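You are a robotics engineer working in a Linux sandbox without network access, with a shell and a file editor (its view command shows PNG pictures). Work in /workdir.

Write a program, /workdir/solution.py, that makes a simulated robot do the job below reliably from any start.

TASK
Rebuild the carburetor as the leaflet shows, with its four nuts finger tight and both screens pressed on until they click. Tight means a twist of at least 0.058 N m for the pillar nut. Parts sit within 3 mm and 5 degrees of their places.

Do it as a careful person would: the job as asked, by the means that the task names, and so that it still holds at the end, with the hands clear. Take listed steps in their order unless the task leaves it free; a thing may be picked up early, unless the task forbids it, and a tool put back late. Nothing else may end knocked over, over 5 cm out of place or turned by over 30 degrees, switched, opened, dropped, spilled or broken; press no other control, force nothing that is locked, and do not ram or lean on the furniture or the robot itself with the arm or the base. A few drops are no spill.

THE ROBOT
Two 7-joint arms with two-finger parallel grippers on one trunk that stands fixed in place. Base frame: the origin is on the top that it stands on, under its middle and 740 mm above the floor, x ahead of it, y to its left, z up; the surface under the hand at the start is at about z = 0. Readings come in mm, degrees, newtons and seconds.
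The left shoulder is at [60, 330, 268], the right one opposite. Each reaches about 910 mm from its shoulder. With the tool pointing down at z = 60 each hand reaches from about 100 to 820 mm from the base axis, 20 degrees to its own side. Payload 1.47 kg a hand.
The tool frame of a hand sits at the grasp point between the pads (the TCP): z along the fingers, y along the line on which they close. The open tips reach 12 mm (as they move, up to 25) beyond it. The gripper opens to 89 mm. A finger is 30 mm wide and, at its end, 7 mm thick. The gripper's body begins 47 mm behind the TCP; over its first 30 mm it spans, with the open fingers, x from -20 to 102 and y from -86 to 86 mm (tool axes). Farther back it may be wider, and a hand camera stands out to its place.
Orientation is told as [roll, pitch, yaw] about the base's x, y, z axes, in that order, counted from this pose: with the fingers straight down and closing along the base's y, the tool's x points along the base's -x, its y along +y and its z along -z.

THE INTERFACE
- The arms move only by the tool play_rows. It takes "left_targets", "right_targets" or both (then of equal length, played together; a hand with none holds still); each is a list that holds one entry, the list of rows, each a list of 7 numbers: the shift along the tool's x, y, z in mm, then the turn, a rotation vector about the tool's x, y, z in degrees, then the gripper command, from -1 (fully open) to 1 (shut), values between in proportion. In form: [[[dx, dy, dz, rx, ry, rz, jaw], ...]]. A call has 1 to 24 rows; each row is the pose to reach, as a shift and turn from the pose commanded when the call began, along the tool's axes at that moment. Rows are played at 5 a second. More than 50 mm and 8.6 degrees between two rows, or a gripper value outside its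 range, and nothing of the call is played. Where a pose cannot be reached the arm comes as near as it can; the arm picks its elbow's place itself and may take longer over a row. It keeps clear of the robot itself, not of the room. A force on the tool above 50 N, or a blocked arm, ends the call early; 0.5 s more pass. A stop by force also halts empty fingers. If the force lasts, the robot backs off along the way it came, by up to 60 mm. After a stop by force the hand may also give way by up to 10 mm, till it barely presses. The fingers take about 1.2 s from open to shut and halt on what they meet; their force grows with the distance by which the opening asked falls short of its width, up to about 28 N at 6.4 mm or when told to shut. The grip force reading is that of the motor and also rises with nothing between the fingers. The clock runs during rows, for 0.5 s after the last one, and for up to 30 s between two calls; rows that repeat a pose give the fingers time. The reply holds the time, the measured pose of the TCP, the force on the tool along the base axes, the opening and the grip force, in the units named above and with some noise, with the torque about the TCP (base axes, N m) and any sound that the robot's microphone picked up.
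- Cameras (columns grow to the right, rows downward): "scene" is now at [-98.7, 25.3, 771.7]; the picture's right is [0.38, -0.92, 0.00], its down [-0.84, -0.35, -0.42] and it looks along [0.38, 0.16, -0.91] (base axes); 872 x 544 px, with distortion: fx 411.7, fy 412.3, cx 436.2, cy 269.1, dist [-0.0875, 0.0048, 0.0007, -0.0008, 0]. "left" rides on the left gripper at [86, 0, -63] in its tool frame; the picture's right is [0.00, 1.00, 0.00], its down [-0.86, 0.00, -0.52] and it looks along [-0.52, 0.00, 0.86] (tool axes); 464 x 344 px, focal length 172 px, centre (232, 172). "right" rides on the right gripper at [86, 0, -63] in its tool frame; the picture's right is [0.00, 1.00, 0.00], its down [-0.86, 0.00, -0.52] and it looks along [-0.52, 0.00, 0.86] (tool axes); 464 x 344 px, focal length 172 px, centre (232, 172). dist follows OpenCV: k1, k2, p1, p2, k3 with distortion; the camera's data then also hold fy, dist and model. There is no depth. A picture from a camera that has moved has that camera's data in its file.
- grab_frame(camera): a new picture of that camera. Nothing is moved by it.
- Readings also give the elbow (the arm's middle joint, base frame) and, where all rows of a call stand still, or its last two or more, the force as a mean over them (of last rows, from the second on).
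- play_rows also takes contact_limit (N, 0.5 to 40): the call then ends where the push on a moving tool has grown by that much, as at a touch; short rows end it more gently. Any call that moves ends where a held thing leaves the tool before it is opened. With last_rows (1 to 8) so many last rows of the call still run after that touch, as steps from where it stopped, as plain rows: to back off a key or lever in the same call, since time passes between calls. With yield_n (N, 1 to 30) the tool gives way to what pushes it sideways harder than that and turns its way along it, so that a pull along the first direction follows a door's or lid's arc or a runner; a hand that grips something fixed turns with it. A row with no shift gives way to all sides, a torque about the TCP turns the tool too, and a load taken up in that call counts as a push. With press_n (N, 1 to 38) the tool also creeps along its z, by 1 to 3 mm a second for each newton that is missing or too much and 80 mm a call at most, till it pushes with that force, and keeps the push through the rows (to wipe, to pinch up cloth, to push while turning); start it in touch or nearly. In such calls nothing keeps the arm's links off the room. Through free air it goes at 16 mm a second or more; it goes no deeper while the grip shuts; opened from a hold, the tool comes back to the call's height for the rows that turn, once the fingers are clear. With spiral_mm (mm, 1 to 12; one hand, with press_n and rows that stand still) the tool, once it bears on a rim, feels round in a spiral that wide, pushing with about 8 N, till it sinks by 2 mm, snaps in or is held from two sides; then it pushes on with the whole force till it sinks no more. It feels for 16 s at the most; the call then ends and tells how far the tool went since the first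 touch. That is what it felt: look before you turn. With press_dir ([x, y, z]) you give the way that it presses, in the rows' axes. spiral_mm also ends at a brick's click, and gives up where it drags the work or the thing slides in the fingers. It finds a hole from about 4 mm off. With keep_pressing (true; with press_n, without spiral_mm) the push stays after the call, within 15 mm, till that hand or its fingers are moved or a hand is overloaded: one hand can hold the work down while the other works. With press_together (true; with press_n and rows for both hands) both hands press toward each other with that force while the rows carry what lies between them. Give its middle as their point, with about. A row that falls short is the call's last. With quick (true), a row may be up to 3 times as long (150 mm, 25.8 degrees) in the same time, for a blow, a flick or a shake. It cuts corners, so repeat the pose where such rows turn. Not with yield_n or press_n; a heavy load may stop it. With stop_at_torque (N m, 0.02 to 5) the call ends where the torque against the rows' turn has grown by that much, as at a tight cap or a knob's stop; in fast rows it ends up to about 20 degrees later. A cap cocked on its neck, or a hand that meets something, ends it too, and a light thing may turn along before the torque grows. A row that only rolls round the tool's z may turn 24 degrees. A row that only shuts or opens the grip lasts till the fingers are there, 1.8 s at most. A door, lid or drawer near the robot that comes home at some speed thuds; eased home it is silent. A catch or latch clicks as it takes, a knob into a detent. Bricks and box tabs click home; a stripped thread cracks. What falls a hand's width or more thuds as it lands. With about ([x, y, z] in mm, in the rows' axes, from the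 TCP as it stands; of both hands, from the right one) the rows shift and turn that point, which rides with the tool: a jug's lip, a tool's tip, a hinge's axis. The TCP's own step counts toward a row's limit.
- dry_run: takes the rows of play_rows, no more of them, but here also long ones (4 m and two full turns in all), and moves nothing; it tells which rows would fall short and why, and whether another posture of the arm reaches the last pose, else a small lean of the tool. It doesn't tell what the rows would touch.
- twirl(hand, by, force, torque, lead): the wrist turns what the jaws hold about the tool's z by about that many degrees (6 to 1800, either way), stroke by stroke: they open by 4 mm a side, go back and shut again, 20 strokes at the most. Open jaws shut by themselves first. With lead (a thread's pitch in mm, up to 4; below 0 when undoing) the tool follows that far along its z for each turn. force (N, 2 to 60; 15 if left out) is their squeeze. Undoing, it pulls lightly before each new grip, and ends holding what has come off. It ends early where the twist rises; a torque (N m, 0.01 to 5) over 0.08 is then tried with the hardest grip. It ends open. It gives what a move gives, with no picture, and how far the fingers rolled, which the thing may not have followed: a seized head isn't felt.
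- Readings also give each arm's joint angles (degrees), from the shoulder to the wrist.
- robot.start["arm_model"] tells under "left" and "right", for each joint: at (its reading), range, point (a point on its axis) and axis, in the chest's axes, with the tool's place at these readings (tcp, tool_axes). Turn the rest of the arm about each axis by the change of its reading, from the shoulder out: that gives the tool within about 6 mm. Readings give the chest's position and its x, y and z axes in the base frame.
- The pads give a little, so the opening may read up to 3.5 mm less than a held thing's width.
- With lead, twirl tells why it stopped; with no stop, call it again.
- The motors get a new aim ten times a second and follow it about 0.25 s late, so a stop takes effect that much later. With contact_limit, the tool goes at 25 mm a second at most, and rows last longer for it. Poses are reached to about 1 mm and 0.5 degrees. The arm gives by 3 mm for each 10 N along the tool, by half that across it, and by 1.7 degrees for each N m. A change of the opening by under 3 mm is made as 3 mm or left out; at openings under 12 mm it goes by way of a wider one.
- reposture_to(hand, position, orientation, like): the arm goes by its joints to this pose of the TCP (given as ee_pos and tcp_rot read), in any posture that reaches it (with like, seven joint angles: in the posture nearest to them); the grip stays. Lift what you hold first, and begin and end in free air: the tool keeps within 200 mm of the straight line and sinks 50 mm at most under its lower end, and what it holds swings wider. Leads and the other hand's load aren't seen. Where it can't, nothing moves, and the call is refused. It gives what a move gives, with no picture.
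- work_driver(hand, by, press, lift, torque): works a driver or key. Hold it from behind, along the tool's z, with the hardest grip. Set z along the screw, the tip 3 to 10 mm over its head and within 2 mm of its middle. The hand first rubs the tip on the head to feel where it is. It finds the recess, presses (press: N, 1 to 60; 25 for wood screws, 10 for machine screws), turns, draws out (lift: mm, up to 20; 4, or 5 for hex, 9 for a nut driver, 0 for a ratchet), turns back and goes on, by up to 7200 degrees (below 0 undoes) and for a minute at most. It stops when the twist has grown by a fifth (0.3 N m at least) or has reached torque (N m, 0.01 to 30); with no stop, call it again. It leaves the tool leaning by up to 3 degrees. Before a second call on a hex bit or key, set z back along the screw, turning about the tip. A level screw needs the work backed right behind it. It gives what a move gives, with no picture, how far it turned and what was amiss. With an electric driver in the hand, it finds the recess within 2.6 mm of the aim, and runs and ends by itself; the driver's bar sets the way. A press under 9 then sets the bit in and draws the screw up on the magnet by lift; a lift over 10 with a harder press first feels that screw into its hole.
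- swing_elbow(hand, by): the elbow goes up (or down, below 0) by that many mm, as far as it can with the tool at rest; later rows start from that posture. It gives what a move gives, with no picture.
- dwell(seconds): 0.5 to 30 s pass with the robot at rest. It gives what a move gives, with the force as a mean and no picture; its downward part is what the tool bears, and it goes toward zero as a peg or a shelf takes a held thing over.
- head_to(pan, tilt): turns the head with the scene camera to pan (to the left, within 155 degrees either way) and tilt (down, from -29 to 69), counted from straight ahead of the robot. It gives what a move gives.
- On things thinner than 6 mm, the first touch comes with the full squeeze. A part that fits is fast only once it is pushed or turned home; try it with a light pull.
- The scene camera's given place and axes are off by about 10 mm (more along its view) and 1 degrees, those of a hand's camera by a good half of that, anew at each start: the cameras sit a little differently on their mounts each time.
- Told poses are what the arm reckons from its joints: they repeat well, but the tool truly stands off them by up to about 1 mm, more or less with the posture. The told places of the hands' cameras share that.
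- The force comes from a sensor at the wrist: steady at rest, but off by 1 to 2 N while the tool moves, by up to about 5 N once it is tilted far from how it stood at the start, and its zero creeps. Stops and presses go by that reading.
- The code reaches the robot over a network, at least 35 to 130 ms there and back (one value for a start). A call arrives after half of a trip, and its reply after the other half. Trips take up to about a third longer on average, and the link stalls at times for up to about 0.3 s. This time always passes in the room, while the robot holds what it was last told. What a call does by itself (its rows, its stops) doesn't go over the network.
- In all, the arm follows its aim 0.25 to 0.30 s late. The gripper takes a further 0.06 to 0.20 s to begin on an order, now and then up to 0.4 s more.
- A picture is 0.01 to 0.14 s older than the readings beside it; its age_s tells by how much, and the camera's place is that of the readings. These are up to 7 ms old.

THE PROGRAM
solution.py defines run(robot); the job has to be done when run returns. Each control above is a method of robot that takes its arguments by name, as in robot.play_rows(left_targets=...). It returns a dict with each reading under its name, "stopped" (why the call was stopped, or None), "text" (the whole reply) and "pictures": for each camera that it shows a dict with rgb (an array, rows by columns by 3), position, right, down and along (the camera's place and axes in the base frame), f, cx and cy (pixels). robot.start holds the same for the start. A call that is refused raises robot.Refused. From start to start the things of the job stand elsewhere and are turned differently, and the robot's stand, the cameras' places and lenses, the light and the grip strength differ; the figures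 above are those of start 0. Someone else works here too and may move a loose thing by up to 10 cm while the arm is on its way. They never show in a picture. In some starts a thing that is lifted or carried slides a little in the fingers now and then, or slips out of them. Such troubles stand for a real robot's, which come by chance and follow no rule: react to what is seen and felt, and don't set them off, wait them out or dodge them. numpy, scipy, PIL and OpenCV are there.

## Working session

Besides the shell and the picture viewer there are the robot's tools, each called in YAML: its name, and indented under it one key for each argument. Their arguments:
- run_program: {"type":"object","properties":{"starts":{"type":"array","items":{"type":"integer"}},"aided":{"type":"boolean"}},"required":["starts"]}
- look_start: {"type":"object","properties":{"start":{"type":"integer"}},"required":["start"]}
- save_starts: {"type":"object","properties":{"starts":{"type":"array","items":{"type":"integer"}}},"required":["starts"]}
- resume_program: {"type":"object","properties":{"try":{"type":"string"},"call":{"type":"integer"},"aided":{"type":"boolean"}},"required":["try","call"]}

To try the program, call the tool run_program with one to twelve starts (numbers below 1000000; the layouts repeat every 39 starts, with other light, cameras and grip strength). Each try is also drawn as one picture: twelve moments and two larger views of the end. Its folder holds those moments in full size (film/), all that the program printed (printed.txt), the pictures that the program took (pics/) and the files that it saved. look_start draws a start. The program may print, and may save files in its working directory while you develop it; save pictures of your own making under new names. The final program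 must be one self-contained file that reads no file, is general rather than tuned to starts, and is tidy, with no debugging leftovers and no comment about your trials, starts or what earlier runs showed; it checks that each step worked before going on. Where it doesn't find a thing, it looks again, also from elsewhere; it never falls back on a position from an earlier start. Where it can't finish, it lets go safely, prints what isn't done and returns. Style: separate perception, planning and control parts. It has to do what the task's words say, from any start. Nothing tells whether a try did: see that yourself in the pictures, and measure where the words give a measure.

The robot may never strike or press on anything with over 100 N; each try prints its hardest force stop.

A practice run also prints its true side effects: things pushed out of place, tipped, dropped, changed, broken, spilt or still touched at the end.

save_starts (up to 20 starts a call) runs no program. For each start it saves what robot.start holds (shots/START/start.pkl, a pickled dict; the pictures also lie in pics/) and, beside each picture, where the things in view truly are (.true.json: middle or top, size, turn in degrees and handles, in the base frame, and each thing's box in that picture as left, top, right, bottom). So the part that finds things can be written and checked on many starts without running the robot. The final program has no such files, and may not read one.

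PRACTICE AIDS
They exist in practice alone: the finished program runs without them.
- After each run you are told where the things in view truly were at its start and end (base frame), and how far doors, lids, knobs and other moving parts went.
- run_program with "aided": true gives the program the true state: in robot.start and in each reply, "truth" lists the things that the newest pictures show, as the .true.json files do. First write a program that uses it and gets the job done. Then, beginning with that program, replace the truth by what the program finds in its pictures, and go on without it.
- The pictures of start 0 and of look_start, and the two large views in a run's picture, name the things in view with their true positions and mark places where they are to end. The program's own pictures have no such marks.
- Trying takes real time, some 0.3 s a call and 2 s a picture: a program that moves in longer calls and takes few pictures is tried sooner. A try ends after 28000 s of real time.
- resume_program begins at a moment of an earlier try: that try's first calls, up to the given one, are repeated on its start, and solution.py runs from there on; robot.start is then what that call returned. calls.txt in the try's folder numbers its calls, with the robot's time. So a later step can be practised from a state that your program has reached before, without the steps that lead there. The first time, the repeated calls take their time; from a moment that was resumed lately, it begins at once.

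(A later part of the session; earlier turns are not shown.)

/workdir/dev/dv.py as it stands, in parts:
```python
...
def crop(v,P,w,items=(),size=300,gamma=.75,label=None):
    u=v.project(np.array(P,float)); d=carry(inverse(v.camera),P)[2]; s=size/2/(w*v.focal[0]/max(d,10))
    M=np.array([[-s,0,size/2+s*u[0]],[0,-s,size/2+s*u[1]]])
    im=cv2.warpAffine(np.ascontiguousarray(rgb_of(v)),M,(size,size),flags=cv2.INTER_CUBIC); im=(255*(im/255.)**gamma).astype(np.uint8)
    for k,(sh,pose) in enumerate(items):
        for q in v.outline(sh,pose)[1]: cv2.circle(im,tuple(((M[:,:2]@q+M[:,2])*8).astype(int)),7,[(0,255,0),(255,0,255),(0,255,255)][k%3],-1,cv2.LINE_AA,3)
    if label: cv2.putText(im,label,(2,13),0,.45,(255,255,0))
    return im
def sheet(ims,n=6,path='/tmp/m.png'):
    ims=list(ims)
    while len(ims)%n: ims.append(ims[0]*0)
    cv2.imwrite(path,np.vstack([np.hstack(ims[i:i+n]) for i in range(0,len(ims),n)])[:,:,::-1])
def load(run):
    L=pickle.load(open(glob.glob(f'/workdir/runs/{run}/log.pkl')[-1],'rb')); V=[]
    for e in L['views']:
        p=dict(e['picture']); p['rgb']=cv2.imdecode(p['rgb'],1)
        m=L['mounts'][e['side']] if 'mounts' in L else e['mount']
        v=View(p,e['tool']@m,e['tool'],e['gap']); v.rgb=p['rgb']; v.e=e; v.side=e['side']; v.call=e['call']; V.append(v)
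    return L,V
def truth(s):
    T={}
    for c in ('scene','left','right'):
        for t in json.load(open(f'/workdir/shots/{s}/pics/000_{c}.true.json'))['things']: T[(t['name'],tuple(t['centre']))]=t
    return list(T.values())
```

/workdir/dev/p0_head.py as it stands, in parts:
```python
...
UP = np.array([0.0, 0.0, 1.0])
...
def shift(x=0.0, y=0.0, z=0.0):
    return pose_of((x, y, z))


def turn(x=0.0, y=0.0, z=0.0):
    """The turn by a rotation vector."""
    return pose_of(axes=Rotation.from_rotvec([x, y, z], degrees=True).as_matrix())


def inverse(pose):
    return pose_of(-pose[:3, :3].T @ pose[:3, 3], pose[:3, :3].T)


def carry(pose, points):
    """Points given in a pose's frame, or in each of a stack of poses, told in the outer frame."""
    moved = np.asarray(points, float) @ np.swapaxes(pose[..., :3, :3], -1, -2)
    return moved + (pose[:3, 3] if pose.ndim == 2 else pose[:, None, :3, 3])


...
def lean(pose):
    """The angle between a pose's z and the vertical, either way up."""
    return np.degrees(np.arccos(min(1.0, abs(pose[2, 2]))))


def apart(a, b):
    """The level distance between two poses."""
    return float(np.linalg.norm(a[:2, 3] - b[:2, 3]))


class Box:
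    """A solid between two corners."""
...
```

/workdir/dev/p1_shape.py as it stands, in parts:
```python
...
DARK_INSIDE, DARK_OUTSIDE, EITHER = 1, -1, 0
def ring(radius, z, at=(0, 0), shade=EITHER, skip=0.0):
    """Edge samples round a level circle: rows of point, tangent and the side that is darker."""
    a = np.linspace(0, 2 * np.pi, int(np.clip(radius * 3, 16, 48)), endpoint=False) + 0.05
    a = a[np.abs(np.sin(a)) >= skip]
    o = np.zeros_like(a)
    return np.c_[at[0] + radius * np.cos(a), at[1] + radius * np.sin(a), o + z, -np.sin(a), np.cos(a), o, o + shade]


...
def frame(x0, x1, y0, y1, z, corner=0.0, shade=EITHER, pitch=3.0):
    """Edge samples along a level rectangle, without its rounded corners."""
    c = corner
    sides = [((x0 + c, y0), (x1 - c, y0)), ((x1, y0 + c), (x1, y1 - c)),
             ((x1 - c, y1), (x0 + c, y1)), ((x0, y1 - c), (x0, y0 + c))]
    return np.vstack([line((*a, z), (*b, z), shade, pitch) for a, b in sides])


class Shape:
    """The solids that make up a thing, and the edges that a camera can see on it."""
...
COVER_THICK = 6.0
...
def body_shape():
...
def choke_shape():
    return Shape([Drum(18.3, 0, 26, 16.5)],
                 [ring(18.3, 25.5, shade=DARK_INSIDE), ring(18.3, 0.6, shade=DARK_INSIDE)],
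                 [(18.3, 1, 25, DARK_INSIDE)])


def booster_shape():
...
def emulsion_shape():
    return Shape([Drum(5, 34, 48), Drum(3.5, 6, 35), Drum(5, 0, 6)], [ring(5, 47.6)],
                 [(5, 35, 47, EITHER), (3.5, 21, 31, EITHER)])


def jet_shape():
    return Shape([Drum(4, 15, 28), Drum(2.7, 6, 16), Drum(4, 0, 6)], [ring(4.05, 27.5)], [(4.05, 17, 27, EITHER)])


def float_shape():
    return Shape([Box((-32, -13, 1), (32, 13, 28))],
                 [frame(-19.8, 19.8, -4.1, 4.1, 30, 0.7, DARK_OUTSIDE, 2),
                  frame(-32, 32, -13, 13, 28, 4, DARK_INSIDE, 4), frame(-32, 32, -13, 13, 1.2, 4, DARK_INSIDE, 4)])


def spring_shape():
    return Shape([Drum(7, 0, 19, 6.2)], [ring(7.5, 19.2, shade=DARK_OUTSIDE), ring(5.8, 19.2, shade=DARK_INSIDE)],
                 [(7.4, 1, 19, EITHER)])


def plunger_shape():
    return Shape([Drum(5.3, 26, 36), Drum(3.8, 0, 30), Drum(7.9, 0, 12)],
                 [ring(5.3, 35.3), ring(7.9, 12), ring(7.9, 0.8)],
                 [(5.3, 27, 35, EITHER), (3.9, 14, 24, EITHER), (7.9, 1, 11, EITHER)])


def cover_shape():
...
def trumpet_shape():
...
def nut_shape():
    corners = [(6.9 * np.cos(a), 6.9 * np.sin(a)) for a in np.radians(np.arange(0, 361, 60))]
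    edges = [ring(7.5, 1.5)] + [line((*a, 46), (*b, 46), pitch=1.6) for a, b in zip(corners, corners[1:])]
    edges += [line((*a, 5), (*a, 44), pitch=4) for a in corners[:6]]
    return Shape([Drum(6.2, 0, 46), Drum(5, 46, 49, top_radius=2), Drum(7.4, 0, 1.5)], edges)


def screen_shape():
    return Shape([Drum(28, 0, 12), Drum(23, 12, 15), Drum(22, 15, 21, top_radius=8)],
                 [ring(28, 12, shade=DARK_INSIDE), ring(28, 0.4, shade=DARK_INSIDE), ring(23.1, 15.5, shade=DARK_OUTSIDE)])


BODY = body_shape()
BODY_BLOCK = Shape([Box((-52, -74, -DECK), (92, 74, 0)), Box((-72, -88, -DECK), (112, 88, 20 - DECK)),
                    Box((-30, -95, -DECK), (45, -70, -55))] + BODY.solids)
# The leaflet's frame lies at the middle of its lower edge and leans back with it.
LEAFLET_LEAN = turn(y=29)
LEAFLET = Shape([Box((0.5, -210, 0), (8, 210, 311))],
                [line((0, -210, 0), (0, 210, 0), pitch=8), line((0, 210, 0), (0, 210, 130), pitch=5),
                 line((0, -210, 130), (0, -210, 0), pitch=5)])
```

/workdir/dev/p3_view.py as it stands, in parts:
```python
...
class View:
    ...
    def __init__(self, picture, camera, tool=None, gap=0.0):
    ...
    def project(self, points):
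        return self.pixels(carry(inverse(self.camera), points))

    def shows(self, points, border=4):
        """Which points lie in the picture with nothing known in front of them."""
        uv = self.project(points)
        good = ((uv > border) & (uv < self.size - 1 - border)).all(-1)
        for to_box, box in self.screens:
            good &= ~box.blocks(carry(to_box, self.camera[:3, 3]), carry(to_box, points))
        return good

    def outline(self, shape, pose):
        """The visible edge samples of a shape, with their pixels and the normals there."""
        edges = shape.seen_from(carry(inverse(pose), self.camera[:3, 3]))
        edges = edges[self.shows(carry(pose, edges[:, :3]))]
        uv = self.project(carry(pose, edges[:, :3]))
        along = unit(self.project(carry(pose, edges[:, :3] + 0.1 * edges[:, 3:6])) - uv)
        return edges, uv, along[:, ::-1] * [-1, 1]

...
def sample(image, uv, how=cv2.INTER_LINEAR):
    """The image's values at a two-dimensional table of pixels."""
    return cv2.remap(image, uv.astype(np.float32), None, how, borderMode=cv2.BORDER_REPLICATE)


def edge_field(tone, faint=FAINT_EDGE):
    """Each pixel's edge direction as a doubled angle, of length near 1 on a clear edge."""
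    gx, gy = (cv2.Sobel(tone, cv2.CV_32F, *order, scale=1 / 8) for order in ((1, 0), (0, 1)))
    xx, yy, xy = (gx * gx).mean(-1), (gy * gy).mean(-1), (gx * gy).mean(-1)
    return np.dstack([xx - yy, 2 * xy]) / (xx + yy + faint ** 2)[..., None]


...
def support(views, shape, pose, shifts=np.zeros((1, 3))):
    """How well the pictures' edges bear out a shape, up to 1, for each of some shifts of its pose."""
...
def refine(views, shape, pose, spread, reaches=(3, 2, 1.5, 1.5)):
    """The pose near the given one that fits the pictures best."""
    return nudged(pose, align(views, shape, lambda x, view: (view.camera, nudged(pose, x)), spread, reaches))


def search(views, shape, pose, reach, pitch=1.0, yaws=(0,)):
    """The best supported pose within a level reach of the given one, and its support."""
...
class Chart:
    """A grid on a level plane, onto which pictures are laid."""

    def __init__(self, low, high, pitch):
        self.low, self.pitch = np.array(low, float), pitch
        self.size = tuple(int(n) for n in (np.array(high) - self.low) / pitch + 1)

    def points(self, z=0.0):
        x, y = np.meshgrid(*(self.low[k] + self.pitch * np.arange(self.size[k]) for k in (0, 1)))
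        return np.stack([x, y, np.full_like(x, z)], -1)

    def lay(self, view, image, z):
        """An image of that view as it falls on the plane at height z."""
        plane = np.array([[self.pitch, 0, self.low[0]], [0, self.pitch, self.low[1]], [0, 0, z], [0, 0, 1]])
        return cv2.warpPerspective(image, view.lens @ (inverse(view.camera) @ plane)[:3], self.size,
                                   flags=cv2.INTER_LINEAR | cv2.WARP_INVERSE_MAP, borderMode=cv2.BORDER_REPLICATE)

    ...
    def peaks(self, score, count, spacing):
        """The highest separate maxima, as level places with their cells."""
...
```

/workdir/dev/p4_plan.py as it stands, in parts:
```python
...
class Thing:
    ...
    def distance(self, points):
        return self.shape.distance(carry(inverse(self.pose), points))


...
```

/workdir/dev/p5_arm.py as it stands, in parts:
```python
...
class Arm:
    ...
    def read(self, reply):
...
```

View /tmp/m.png

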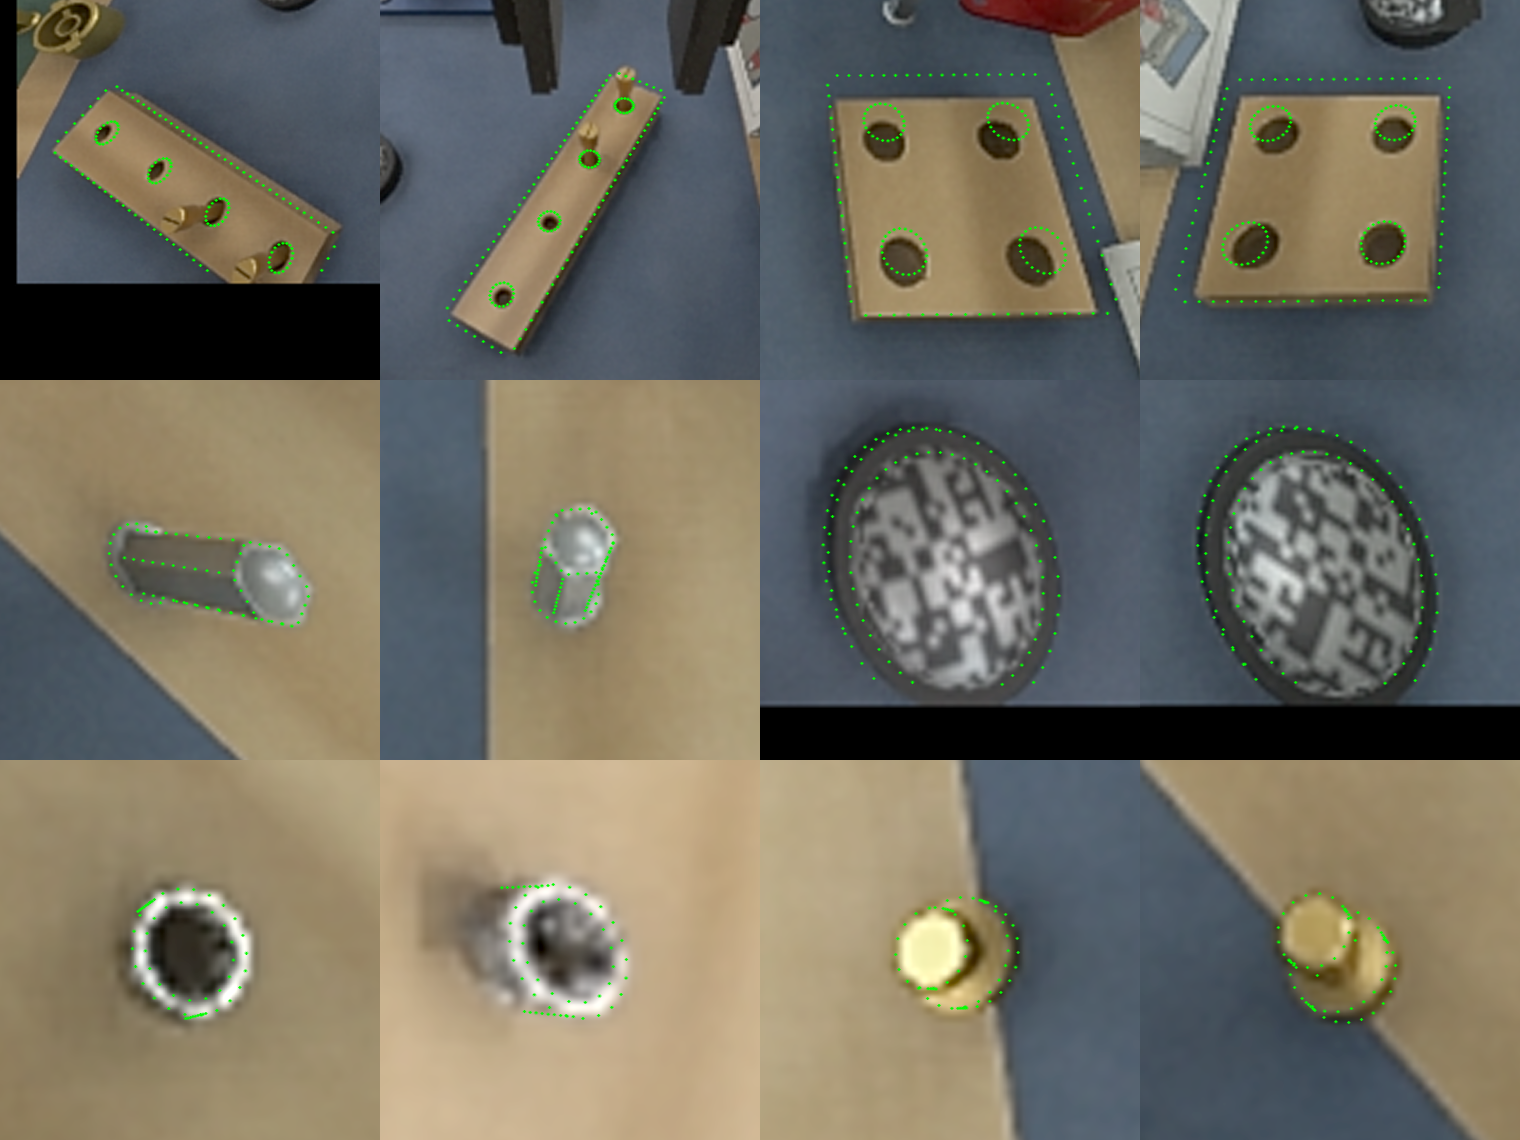

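```bash
cd /workdir/dev; cat >> dv.py <<'E'
def best(V,P,n):
    sc=[]
    for v in V:
        c=carry(inverse(v.camera),P); sc.append(v.shows(np.array([P],float),25)[0]*(c[2]>10)*(v.camera[2,3]-P[2])/c[2]**3*((v.camera[2,3]-P[2])/np.linalg.norm(c))**2)
    return [V[i] for i in np.argsort(sc)[::-1][:n] if sc[i]>0]
E
cat > /tmp/a.py <<'E'
exec(open('dv.py').read())
from scipy.optimize import minimize
L,V=load('009_start5')
def fit(f,x0,vs,st):
    r=minimize(lambda d:-support(vs,*f(x0+d*st))[0],np.zeros(len(x0)),method='Powell',options=dict(xtol=.02,ftol=1e-4,maxfev=1500),bounds=[(-2,2)]*len(x0)); print((x0+r.x*st).round(1),-r.fun); return x0+r.x*st
def f(x): return Shape([Box((-9,-9,0),(9,9,1))],[frame(-x[4],x[4],-x[5],x[5],x[3],3,pitch=5)]+[ring(x[6+(k>1)],x[3],(u*x[8],0)) for k,u in enumerate((3,1,-1,-3))]),shift(x[0],x[1])@turn(z=x[2])
fit(f,np.array([420,-177,61.3,21,90,18,5.5,4.5,23]),best(V,[420,-177,22],6),np.array([1,1,1,1,1.5,1,.5,.5,.3]))
def g(x): return Shape([Box((-9,-9,0),(9,9,1))],[frame(-x[4],x[4],-x[4],x[4],x[3],3,pitch=5)]+[ring(x[5],x[3],(u*x[6],w*x[6])) for u in (1,-1) for w in (1,-1)]),shift(x[0],x[1])@turn(z=x[2])
vs=best(V,[463,312,22],6)
res=[]
for z in (12,16,20,24):
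    sh,p=g([463,312,0,z,45,8,25]); p,s=search(vs,sh,p,10,1); print(z,p[:2,3],s); res.append((s,z,p))
s,z,p=max(res,key=lambda r:r[0])
fit(g,np.array([*p[:2,3],0,z,45,8,25]),vs,np.array([1,1,1,1.5,1.5,.7,.7]))
for r in ('009_start5','009_start0','009_start1','009_start2','009_start3','009_start4','009_start7','009_start8','009_start12','009_start15','009_start17','009_start18'):
    L,V=load(r); b=L['body']; vs=best(V,carry(b,(240,160,-118)),4)+best(V,carry(b,(240,-230,-118)),4)
    p,s=max((search(vs,LEAFLET,b@shift(238,-35,-118)@turn(z=a)@LEAFLET_LEAN,60,2) for a in np.arange(-9,10,1.5)),key=lambda r:r[1])
    p=refine(vs,LEAFLET,p,(3,3,3,0,2,2)); q=inverse(b)@p
    print(r,q[:3,3].round(),round(np.degrees(np.arctan2(-q[0,1],q[1,1])),1),round(lean(q),1),s.round(2),support(vs,LEAFLET,p))
E
time python3 - < /tmp/a.py
```

```text
[ 420.1 -178.4   61.8   21.3   88.1   18.4    6.     4.6   22.9] 0.8597446060135783
12 [465. 312.] 0.8069756445676209
16 [464. 311.] 0.8445787969645814
20 [463. 311.] 0.5856288937529451
24 [459. 307.] 0.34569437670429215
[464.  311.4   0.2  15.3  42.7   8.9  24. ] 0.9689835864793315
009_start5 [ 224.    8. -114.] 1.7 28.9 0.72 [0.9]
009_start0 [ 240.  -48. -113.] 2.2 29.8 0.8 [0.92]
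009_start1 [ 240.  -56. -112.] 1.3 31.3 0.77 [0.91]
009_start2 [ 243.  -12. -113.] 0.8 29.8 0.7 [0.97]
009_start3 [ 245.    6. -113.] 0.7 30.0 0.71 [0.96]
009_start4 [ 231.   -0. -118.] 0.3 29.4 0.8 [0.83]
009_start7 [ 237.    7. -113.] 0.6 30.2 0.8 [0.96]
009_start8 [ 230.    0. -118.] 0.1 30.1 0.81 [0.88]
009_start12 [ 230.   -1. -119.] 0.1 30.7 0.84 [0.89]
009_start15 [ 241.   -2. -113.] 0.3 29.9 0.78 [0.94]
009_start17 [ 230.    7. -118.] 0.1 30.3 0.78 [0.9]
009_start18 [ 228.  -47. -113.] -0.3 30.3 0.59 [0.61]
real	0m24.535s
user	0m24.619s
sys	0m0.574s
```

```bash
cd /workdir/dev
python3 - <<'E'
s=open('p1_shape.py').read()
s=s.replace('''BODY = body_shape()
''','''def jet_block_shape():
    holes = [ring(5.4, 21.5, (x, 0), DARK_INSIDE) for x in (-69, -23, 23, 69)]
    return Shape([Box((-88, -18.5, 0), (88, 18.5, 21.5))], [frame(-88, 88, -18.5, 18.5, 21.5, 2, pitch=5), *holes])


def nut_block_shape():
    holes = [ring(8.9, 15.5, (x, y), DARK_INSIDE) for x in (-24, 24) for y in (-24, 24)]
    return Shape([Box((-43, -43, 0), (43, 43, 15.5))], [frame(-43, 43, -43, 43, 15.5, 2, pitch=5), *holes])


@dataclass(frozen=True, eq=False)
class Kind:
    """A sort of thing on the bench."""
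    name: str
    shape: Shape
    count: int
    level: float         # the height at which its clearest edges lie
    period: int = 0      # the turn after which it looks the same; 0 if it is round
    stands_at: float = 0.0


CHOKE = Kind("choke tube", choke_shape(), 2, 25.5)
BOOSTER = Kind("booster venturi", booster_shape(), 2, 23.5, 180)
EMULSION = Kind("emulsion tube", emulsion_shape(), 2, 47.6, stands_at=4.0)
JET = Kind("idle jet", jet_shape(), 2, 27.5)
FLOAT = Kind("float", float_shape(), 1, 29.0, 180)
SPRING = Kind("pump spring", spring_shape(), 1, 19.2)
PLUNGER = Kind("pump plunger", plunger_shape(), 1, 35.3)
COVER = Kind("cover", cover_shape(), 1, COVER_THICK, 360)
TRUMPET = Kind("trumpet", trumpet_shape(), 2, 35.3, 180)
NUT = Kind("pillar nut", nut_shape(), 4, 46.0, 60)
SCREEN = Kind("screen", screen_shape(), 2, 12.0)
JET_BLOCK = Kind("jet block", jet_block_shape(), 1, 21.5, 180)
NUT_BLOCK = Kind("nut block", nut_block_shape(), 1, 15.5, 90)
KINDS = [COVER, JET_BLOCK, NUT_BLOCK, TRUMPET, SCREEN, FLOAT, BOOSTER, CHOKE, NUT, EMULSION, SPRING, PLUNGER, JET]

BODY = body_shape()
''')
s=s.replace("turn(y=29)","turn(y=30)")
open('p1_shape.py','w').write(s)
s=open('p3_view.py').read()
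s=s.replace('''    def outline(self, shape, pose):''','''    def detail(self, points):
        """The pixels a square mm with which level ground at some points shows; 0 where it is hidden or far aside."""
        local, height = carry(inverse(self.camera), points), self.camera[2, 3] - points[..., 2]
        steep = height > 0.55 * np.linalg.norm(local, axis=-1)
        return self.shows(points, 8) * steep * self.focal[0] ** 2 * height / np.maximum(local[..., 2], 10) ** 3

    def outline(self, shape, pose):''')
s+='''def best_views(views, point, count=5):
    detail = np.array([view.detail(np.array([point], float))[0] for view in views])
    return [views[k] for k in np.argsort(-detail)[:count] if detail[k] > 0.2 * detail.max()]


def stacked_edges(views, chart, z):
    """The mean edge field of all views on a plane: what lies at that height adds up, the rest is blurred."""
    total, weights = np.zeros((*chart.size[::-1], 2), np.float32), np.full(chart.size[::-1], 0.05, np.float32)
    coarse = chart.points(z)[2::5, 2::5]
    for view in views:
        detail = cv2.erode(np.minimum(view.detail(coarse), 1).astype(np.float32), np.ones((3, 3)))
        x, y, width, height = (5 * n for n in cv2.boundingRect((detail > 0.12).astype(np.uint8)))
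        if width:
            patch = Chart(chart.low + chart.pitch * np.array([x, y]), None, chart.pitch, (width, height))
            weight = np.kron(detail[y // 5:(y + height) // 5, x // 5:(x + width) // 5], np.ones((5, 5), np.float32))
            total[y:y + height, x:x + width] += edge_field(patch.lay(view, view.tone, z)) * weight[..., None]
            weights[y:y + height, x:x + width] += weight
    return total / weights[..., None]


def colour(views, points):
    """The median brightness, warmth (red over blue) and redness (red over green) at some points."""
    tones = np.vstack([sample(view.tone, view.project(points)[None])[0] - view.white for view in views])
    return np.median(np.c_[tones.mean(1), tones[:, 0] - tones[:, 2], tones[:, 0] - tones[:, 1]], axis=0)


def examine(views, kind, pose, reach=3.0):
    """The pose near the given one at which a thing of that kind fits the views best, and its support."""
    views = best_views(views, pose[:3, 3] + kind.level * UP)
    if not views:
        return pose, 0.0
    yaws = np.arange(0, kind.period, 10) if 0 < kind.period <= 180 and kind.shape.span < 63 and kind is not FLOAT else (-2, 0, 2) if kind.period else (0,)
    pose, _ = search(views, kind.shape, pose, reach, 1.0, yaws)
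    pose = refine(views, kind.shape, pose, (2, 2, 0.7, 0, 0, 4 * bool(kind.period)), (2, 1.5))
    return pose, support(views, kind.shape, pose)[0]


def candidates(views, chart, allowed, kind, spare):
    """Likely poses for a kind of thing, where the chart's mask allows it."""
    z = kind.level + kind.stands_at
    edges = kind.shape.edges[(np.abs(kind.shape.edges[:, 2] - kind.level) < 2) & (kind.shape.edges[:, 5] == 0)]
    reach = np.linalg.norm(edges[:, :2], axis=1).max()
    yaws = np.arange(0, kind.period, 150 / reach) if reach > 30 else np.zeros(1)
    grain = stacked_edges(views, chart, z)
    score, turned = np.full(allowed.shape, -1, np.float32), np.zeros(allowed.shape)
    for yaw in yaws:
        response = np.where(allowed, chart.response(grain, edges, yaw), -1)
        score, turned = np.maximum(score, response), np.where(response > score, yaw, turned)
    return [(shift(*at, kind.stands_at) @ turn(z=turned[cell]), score[cell]) for at, cell in chart.peaks(score, kind.count + spare, 10)]


'''
s=s.replace('''    def __init__(self, low, high, pitch):
        self.low, self.pitch = np.array(low, float), pitch
        self.size = tuple(int(n) for n in (np.array(high) - self.low) / pitch + 1)
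''','''    def __init__(self, low, high, pitch, size=None):
        self.low, self.pitch = np.array(low, float), pitch
        self.size = size or tuple(5 * int(n / 5 + 1) for n in (np.array(high) - self.low) / pitch)
''')
open('p3_view.py','w').write(s)
E
cat > det.py <<'E'
exec(open('dv.py').read())
import time
NAME={'choke tube':CHOKE,'booster venturi':BOOSTER,'emulsion tube':EMULSION,'idle jet':JET,'fuel float':FLOAT,'pump spring':SPRING,'pump plunger':PLUNGER,'carburetor cover':COVER,'air trumpet':TRUMPET,'pillar nut':NUT,'gauze screen':SCREEN}
RUNS={s:f'009_start{s}' for s in (0,1,2,3,4,5,7,8,12,15,17,18)}; RUNS.update({s:f'008_start{s}' for s in (6,9,11)})
def prep(s):
    L,V=load(RUNS[s]); b=L['body']
    for v in V: v.screens+=[(inverse(b),Box((-52,-74,-118),(92,74,-2)))]+[(shift(-60,-y),Box((-45,-45,0),(45,45,300))) for y in (330,-330)]+[(np.eye(4),Box((-40,-25,0),(28,25,330)))]
    for side in ('left','right'):
        vs=[v for v in V if v.side==side]
        if vs:
            w=np.median(np.vstack([sample(v.tone,v.project(carry(b,[(38,0,0),(-35,0,0),(38,20,0),(-35,20,0),(45,-20,0)]))[None])[0] for v in vs[:4]]),axis=0)
            for v in vs: v.white=w
    return L,V,b
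E
cat > /tmp/a.py <<'E'
exec(open('det.py').read())
out={}
for s in RUNS:
    t=time.time(); L,V,b=prep(s)
    ch=Chart(np.maximum(b[:2,3]+(-300,-420),(-30,-9999)),b[:2,3]+(370,450),1.25); P=carry(inverse(b),ch.points(0))
    ok=(P[...,1]>-405)&(P[...,1]<430)&~((np.abs(P[...,0]-20)<92)&(np.abs(P[...,1])<88))&~((P[...,0]>245)&(np.abs(P[...,1]+25)<180))&(P[...,0]<360)
    for y in (330,-330,0): ok&=np.linalg.norm(ch.points(0)[...,:2]-(60*(y!=0),y),axis=-1)>(68 if y else 56)
    R=[]
    for k in KINDS:
        for p,r in candidates(V,ch,ok,k,2 if k.shape.span>60 and k is not NUT else 6 if k.shape.span>30 and k.level<27 else 22):
            p,sc=examine(V,k,p); vs=best_views(V,p[:3,3]+k.level*UP)
            col=colour(vs,carry(p,ring(k.shape.edges[0,0]*.5 if k in (JET,PLUNGER,EMULSION) else 3 if k is NUT else 6.6 if k is SPRING else 17.2 if k in (CHOKE,BOOSTER) else 2 if k is FLOAT else 23,k.level)[:,:3])) if vs else np.zeros(3)
            R.append((k.name,p,r,sc,col,len(vs)))
    out[s]=R; print(s,round(time.time()-t),end='; ',flush=True)
pickle.dump(out,open('/tmp/cand.pkl','wb'))
E
time python3 - < /tmp/a.py
```

```text
0 34; 1 37; 2 38; 3 33; 4 37; 5 38; 7 34; 8 38; 12 36; 15 35; 17 28; 18 32; 6 31; 9 29; 11 29; 
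real	8m28.808s
user	8m28.904s
sys	0m2.077s
```

```bash
cd /workdir/dev; cat > /tmp/a.py <<'E'
exec(open('det.py').read())
out=pickle.load(open('/tmp/cand.pkl','rb'))
S={k.name:dict(t=[],f=[],miss=[]) for k in KINDS}
for s,R in out.items():
    T=truth(s); taken=[]
    for k in KINDS:
        C=sorted([r for r in R if r[0]==k.name],key=lambda r:-r[3]); mine=[]; rest=[]
        for r in C:
            pt=r[1][:3,3]*[1,1,0]+[0,0,3]
            if any(t.distance(pt[None])[0]<3 or apart(t.pose,r[1])<max(12,kk.shape.solids[0].span*0 + (20 if kk in (CHOKE,BOOSTER,TRUMPET) else 0)) for kk,t in taken if not (kk is JET_BLOCK and k is EMULSION)) or any(apart(m[1],r[1])<10 for m in mine+rest): continue
            (mine if len(mine)<k.count else rest).append(r)
        for r in mine: taken.append((k,Thing(k.shape,r[1]))); S[k.name]['t'].append((s,*r[2:5]))
        if rest: S[k.name]['f'].append((s,*rest[0][2:5],rest[0][1][:2,3]))
        for t in T:
            if NAME.get(t['name']) is k:
                d=min([np.linalg.norm(carry(r[1],(20*(k is COVER),0,0))[:2]-t['centre'][:2]) for r in mine]+[999])
                if d>2.5:
                    j=min(C,key=lambda r:np.linalg.norm(r[1][:2,3]-t['centre'][:2])); S[k.name]['miss'].append((s,t['centre'][:2],round(d,1),np.linalg.norm(j[1][:2,3]-t['centre'][:2]).round(1),round(float(j[2]),2),round(float(j[3]),2)))
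for n,d in S.items():
    t=np.array([[x[1],x[2],*x[3]] for x in d['t']]); print(n,'resp/supp/col min',t.min(0),'med',np.median(t,0),'max',t.max(0))
    print('    weakest',[(x[0],round(float(x[1]),2),round(float(x[2]),2),x[3].round(1).tolist()) for x in sorted(d['t'],key=lambda x:x[2])[:3]])
    print('    best false',[(x[0],round(float(x[1]),2),round(float(x[2]),2),x[3].round(1).tolist(),x[4].round().tolist()) for x in sorted(d['f'],key=lambda x:-x[2])[:2]])
    if d['miss']: print('    MISS',d['miss'])
E
python3 - < /tmp/a.py | sed 's/np.float64//g' | cut -c1-420
```

```text
cover resp/supp/col min [ 0.85  0.87 -0.38  0.01 -0.01] med [ 0.89  0.94 -0.2   0.04 -0.01] max [0.94 0.97 0.1  0.06 0.  ]
    weakest [(15, 0.85, 0.87, [-0.10000000149011612, 0.0, -0.0]), (11, 0.86, 0.89, [-0.20000000298023224, 0.0, -0.0]), (6, 0.86, 0.9, [-0.20000000298023224, 0.0, -0.0])]
    best false [(1, 0.34, 0.6, [-0.5, -0.20000000298023224, -0.10000000149011612], [252.0, 131.0]), (5, 0.34, 0.58, [-0.699999988079071, -0.20000000298023224, -0.10000000149011612], [271.0, 168.0])]
jet block resp/supp/col min [ 0.76  0.76 -0.77  0.39  0.16] med [ 0.8   0.81 -0.7   0.44  0.18] max [ 0.83  0.85 -0.5   0.5   0.2 ]
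    weakest [(4, 0.76, 0.76, [-0.6000000238418579, 0.4000000059604645, 0.20000000298023224]), (0, 0.76, 0.77, [-0.699999988079071, 0.5, 0.20000000298023224]), (1, 0.79, 0.78, [-0.699999988079071, 0.5, 0.20000000298023224])]
    best false [(6, 0.54, 0.6, [-0.800000011920929, 0.4000000059604645, 0.20000000298023224], [411.0, 163.0]), (8, 0.55, 0.6, [-0.699999988079071, 0.4000000059604645, 0.20000000298023224], [457.0, -93.0])]
nut block resp/supp/col min [ 0.92  0.92 -0.54  0.44  0.18] med [ 0.94  0.96 -0.36  0.48  0.18] max [ 0.95  0.97 -0.18  0.52  0.2 ]
    weakest [(0, 0.92, 0.92, [-0.4000000059604645, 0.5, 0.20000000298023224]), (3, 0.93, 0.94, [-0.4000000059604645, 0.5, 0.20000000298023224]), (6, 0.93, 0.94, [-0.4000000059604645, 0.5, 0.20000000298023224])]
    best false [(9, 0.41, 0.46, [-0.5, -0.20000000298023224, -0.10000000149011612], [366.0, 211.0]), (6, 0.38, 0.44, [-0.5, 0.4000000059604645, 0.20000000298023224], [463.0, 509.0])]
trumpet resp/supp/col min [ 0.46  0.6  -1.2   0.69  0.72] med [ 0.8   0.79 -0.92  0.84  0.79] max [ 0.86  0.84 -0.63  0.96  0.88]
    weakest [(12, 0.46, 0.6, [-1.100000023841858, 0.8999999761581421, 0.8999999761581421]), (3, 0.8, 0.63, [-1.0, 1.0, 0.8999999761581421]), (9, 0.78, 0.69, [-1.100000023841858, 0.800000011920929, 0.800000011920929])]
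    best false [(7, 0.32, 0.37, [-1.0, 0.30000001192092896, 0.20000000298023224], [383.0, 362.0]), (9, 0.23, 0.31, [-1.2999999523162842, 0.800000011920929, 0.800000011920929], [205.0, 314.0])]
    MISS [(3, [265.0, 433.0], (3.0), (3.0), 0.8, 0.63), (5, [545.0, 417.0], (2.8), (2.8), 0.81, 0.79), (12, [464.0, 571.0], (3.6), (2.6), 0.79, 0.58)]
screen resp/supp/col min [ 0.7   0.67 -0.97 -0.01 -0.01] med [ 0.77  0.78 -0.79  0.01  0.01] max [ 0.87  0.83 -0.58  0.06  0.04]
    weakest [(8, 0.73, 0.67, [-1.0, 0.0, 0.0]), (11, 0.76, 0.7, [-0.8999999761581421, -0.0, 0.0]), (5, 0.78, 0.74, [-0.8999999761581421, 0.0, 0.0])]
    best false [(15, 0.44, 0.45, [-0.699999988079071, 0.20000000298023224, 0.0], [427.0, 78.0]), (4, 0.36, 0.45, [-0.800000011920929, 0.20000000298023224, 0.0], [510.0, -263.0])]
float resp/supp/col min [ 0.57  0.68 -0.75  0.65  0.18] med [ 0.73  0.78 -0.49  0.69  0.21] max [ 0.8   0.91 -0.27  0.74  0.24]
    weakest [(18, 0.63, 0.68, [-0.6000000238418579, 0.699999988079071, 0.20000000298023224]), (4, 0.61, 0.69, [-0.4000000059604645, 0.699999988079071, 0.20000000298023224]), (15, 0.71, 0.69, [-0.4000000059604645, 0.6000000238418579, 0.20000000298023224])]
    best false [(6, 0.38, 0.55, [0.0, 0.6000000238418579, 0.20000000298023224], [82.0, 162.0]), (2, 0.49, 0.52, [-0.8999999761581421, 0.10000000149011612, 0.10000000149011612], [172.0, -13.0])]
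booster venturi resp/supp/col min [ 0.45  0.71 -0.62  0.41  0.06] med [ 0.49  0.79 -0.35  0.49  0.11] max [0.66 0.84 0.05 0.58 0.15]
    weakest [(3, 0.59, 0.71, [-0.20000000298023224, 0.5, 0.10000000149011612]), (3, 0.48, 0.72, [-0.20000000298023224, 0.5, 0.10000000149011612]), (2, 0.66, 0.73, [-0.5, 0.6000000238418579, 0.10000000149011612])]
    best false [(5, 0.38, 0.59, [-0.8999999761581421, 0.10000000149011612, 0.10000000149011612], [151.0, -214.0]), (6, 0.39, 0.56, [-1.0, 0.10000000149011612, 0.10000000149011612], [125.0, -65.0])]
choke tube resp/supp/col min [ 0.7   0.73 -1.34 -0.13 -0.04] med [ 0.83  0.83 -1.02  0.01  0.02] max [ 0.9   0.94 -0.88  0.2   0.1 ]
    weakest [(0, 0.74, 0.73, [-1.100000023841858, 0.10000000149011612, 0.10000000149011612]), (12, 0.78, 0.73, [-1.100000023841858, -0.10000000149011612, -0.0]), (1, 0.77, 0.74, [-1.100000023841858, -0.10000000149011612, -0.0])]
    best false []
pillar nut resp/supp/col min [ 0.3   0.23 -0.57 -0.04 -0.02] med [ 0.61  0.59 -0.13  0.   -0.  ] max [0.89 0.72 0.11 0.04 0.01]
    weakest [(5, 0.3, 0.23, [-0.6000000238418579, 0.0, 0.0]), (0, 0.39, 0.43, [-0.10000000149011612, 0.0, 0.0]), (6, 0.55, 0.49, [-0.20000000298023224, -0.0, -0.0])]
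    best false [(9, 0.21, 0.34, [-0.6000000238418579, 0.10000000149011612, 0.0], [171.0, -98.0]), (15, 0.23, 0.31, [-0.10000000149011612, 0.4000000059604645, 0.20000000298023224], [373.0, 45.0])]
    MISS [(5, [171.0, 360.0], (74.6), (74.6), 0.57, 0.63)]
emulsion tube resp/supp/col min [ 0.49  0.37 -0.6   0.5   0.14] med [ 0.59  0.52 -0.45  0.62  0.19] max [ 0.73  0.61 -0.25  0.66  0.2 ]
    weakest [(4, 0.6, 0.37, [-0.5, 0.6000000238418579, 0.20000000298023224]), (18, 0.56, 0.39, [-0.5, 0.6000000238418579, 0.20000000298023224]), (6, 0.69, 0.41, [-0.30000001192092896, 0.6000000238418579, 0.20000000298023224])]
    best false [(3, 0.41, 0.48, [-0.5, 0.10000000149011612, 0.0], [124.0, -374.0]), (5, 0.4, 0.42, [-0.6000000238418579, 0.0, 0.0], [9.0, 276.0])]
pump spring resp/supp/col min [ 0.32  0.3  -0.41 -0.05 -0.02] med [ 0.44  0.49 -0.31 -0.01  0.  ] max [0.61 0.66 0.01 0.5  0.14]
    weakest [(7, 0.36, 0.3, [-0.20000000298023224, 0.10000000149011612, 0.10000000149011612]), (2, 0.36, 0.37, [-0.4000000059604645, -0.0, 0.0]), (0, 0.32, 0.39, [-0.30000001192092896, 0.30000001192092896, 0.10000000149011612])]
    best false [(9, 0.44, 0.44, [-0.0, 0.10000000149011612, 0.0], [159.0, -149.0]), (0, 0.39, 0.38, [-0.10000000149011612, 0.10000000149011612, 0.10000000149011612], [127.0, -155.0])]
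    MISS [(0, [127.0, -155.0], (205.7), (0.5), 0.39, 0.38), (7, [500.0, -293.0], (832.4), (83.1), 0.45, 0.33), (9, [160.0, -150.0], (54.5), (1.2), 0.44, 0.44)]
pump plunger resp/supp/col min [ 0.29  0.19 -0.71  0.29  0.  ] med [ 0.71  0.62 -0.3   0.58  0.17] max [0.84 0.73 0.26 0.66 0.2 ]
    weakest [(9, 0.29, 0.19, [-0.699999988079071, 0.30000001192092896, 0.10000000149011612]), (8, 0.56, 0.54, [-0.10000000149011612, 0.6000000238418579, 0.20000000298023224]), (5, 0.69, 0.57, [-0.4000000059604645, 0.6000000238418579, 0.20000000298023224])]
    best false [(17, 0.49, 0.37, [0.20000000298023224, -0.0, 0.0], [312.0, -42.0]), (5, 0.29, 0.27, [-0.4000000059604645, -0.0, -0.0], [264.0, -66.0])]
    MISS [(9, [173.0, -98.0], (425.9), (0.7), 0.77, 0.76)]
idle jet resp/supp/col min [ 0.31  0.2  -0.39 -0.07 -0.03] med [ 0.75  0.59 -0.2   0.01  0.01] max [0.89 0.75 0.35 0.12 0.05]
    weakest [(18, 0.31, 0.2, [-0.30000001192092896, -0.0, -0.0]), (3, 0.39, 0.43, [-0.20000000298023224, 0.10000000149011612, 0.0]), (4, 0.72, 0.48, [-0.10000000149011612, 0.0, 0.0])]
    best false [(0, 0.33, 0.34, [-0.699999988079071, 0.20000000298023224, 0.10000000149011612], [86.0, 428.0]), (1, 0.3, 0.32, [-0.6000000238418579, 0.4000000059604645, 0.20000000298023224], [-2.0, -298.0])]
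    MISS [(18, [245.0, 322.0], (241.9), (136.0), 0.42, 0.31)]
```

```bash
cd /workdir/dev; cat > /tmp/a.py <<'E'
exec(open('det.py').read())
ims=[]
for s,k,p,w in ((18,JET,(245,322),70),(7,SPRING,(500,-293),30),(12,TRUMPET,(464,571),70),(0,SPRING,(127,-155),22),(9,SPRING,(160,-150),22)):
    L,V,b=prep(s); P=np.array([*p,k.level]); vs=best_views(V,P,4); print(s,[round(float(v.detail(P[None])[0]),2) for v in vs])
    if s==18: vs=sorted([v for v in V if v.shows(P[None],10)[0]],key=lambda v:np.linalg.norm(v.camera[:3,3]-P))[:4]
    ims+=[crop(v,P,w,[(k.shape,shift(*p))] if k is not TRUMPET else [],size=280) for v in (vs*4)[:4]]
sheet(ims,4)
E
python3 - < /tmp/a.py
```

```text
18 [0.57, 0.26, 0.26, 0.25]
7 [0.51, 0.51, 0.5, 0.5]
12 [1.59, 1.05, 1.04, 0.64]
0 [0.78, 0.58, 0.52, 0.51]
9 [1.0, 0.94, 0.74, 0.62]
```

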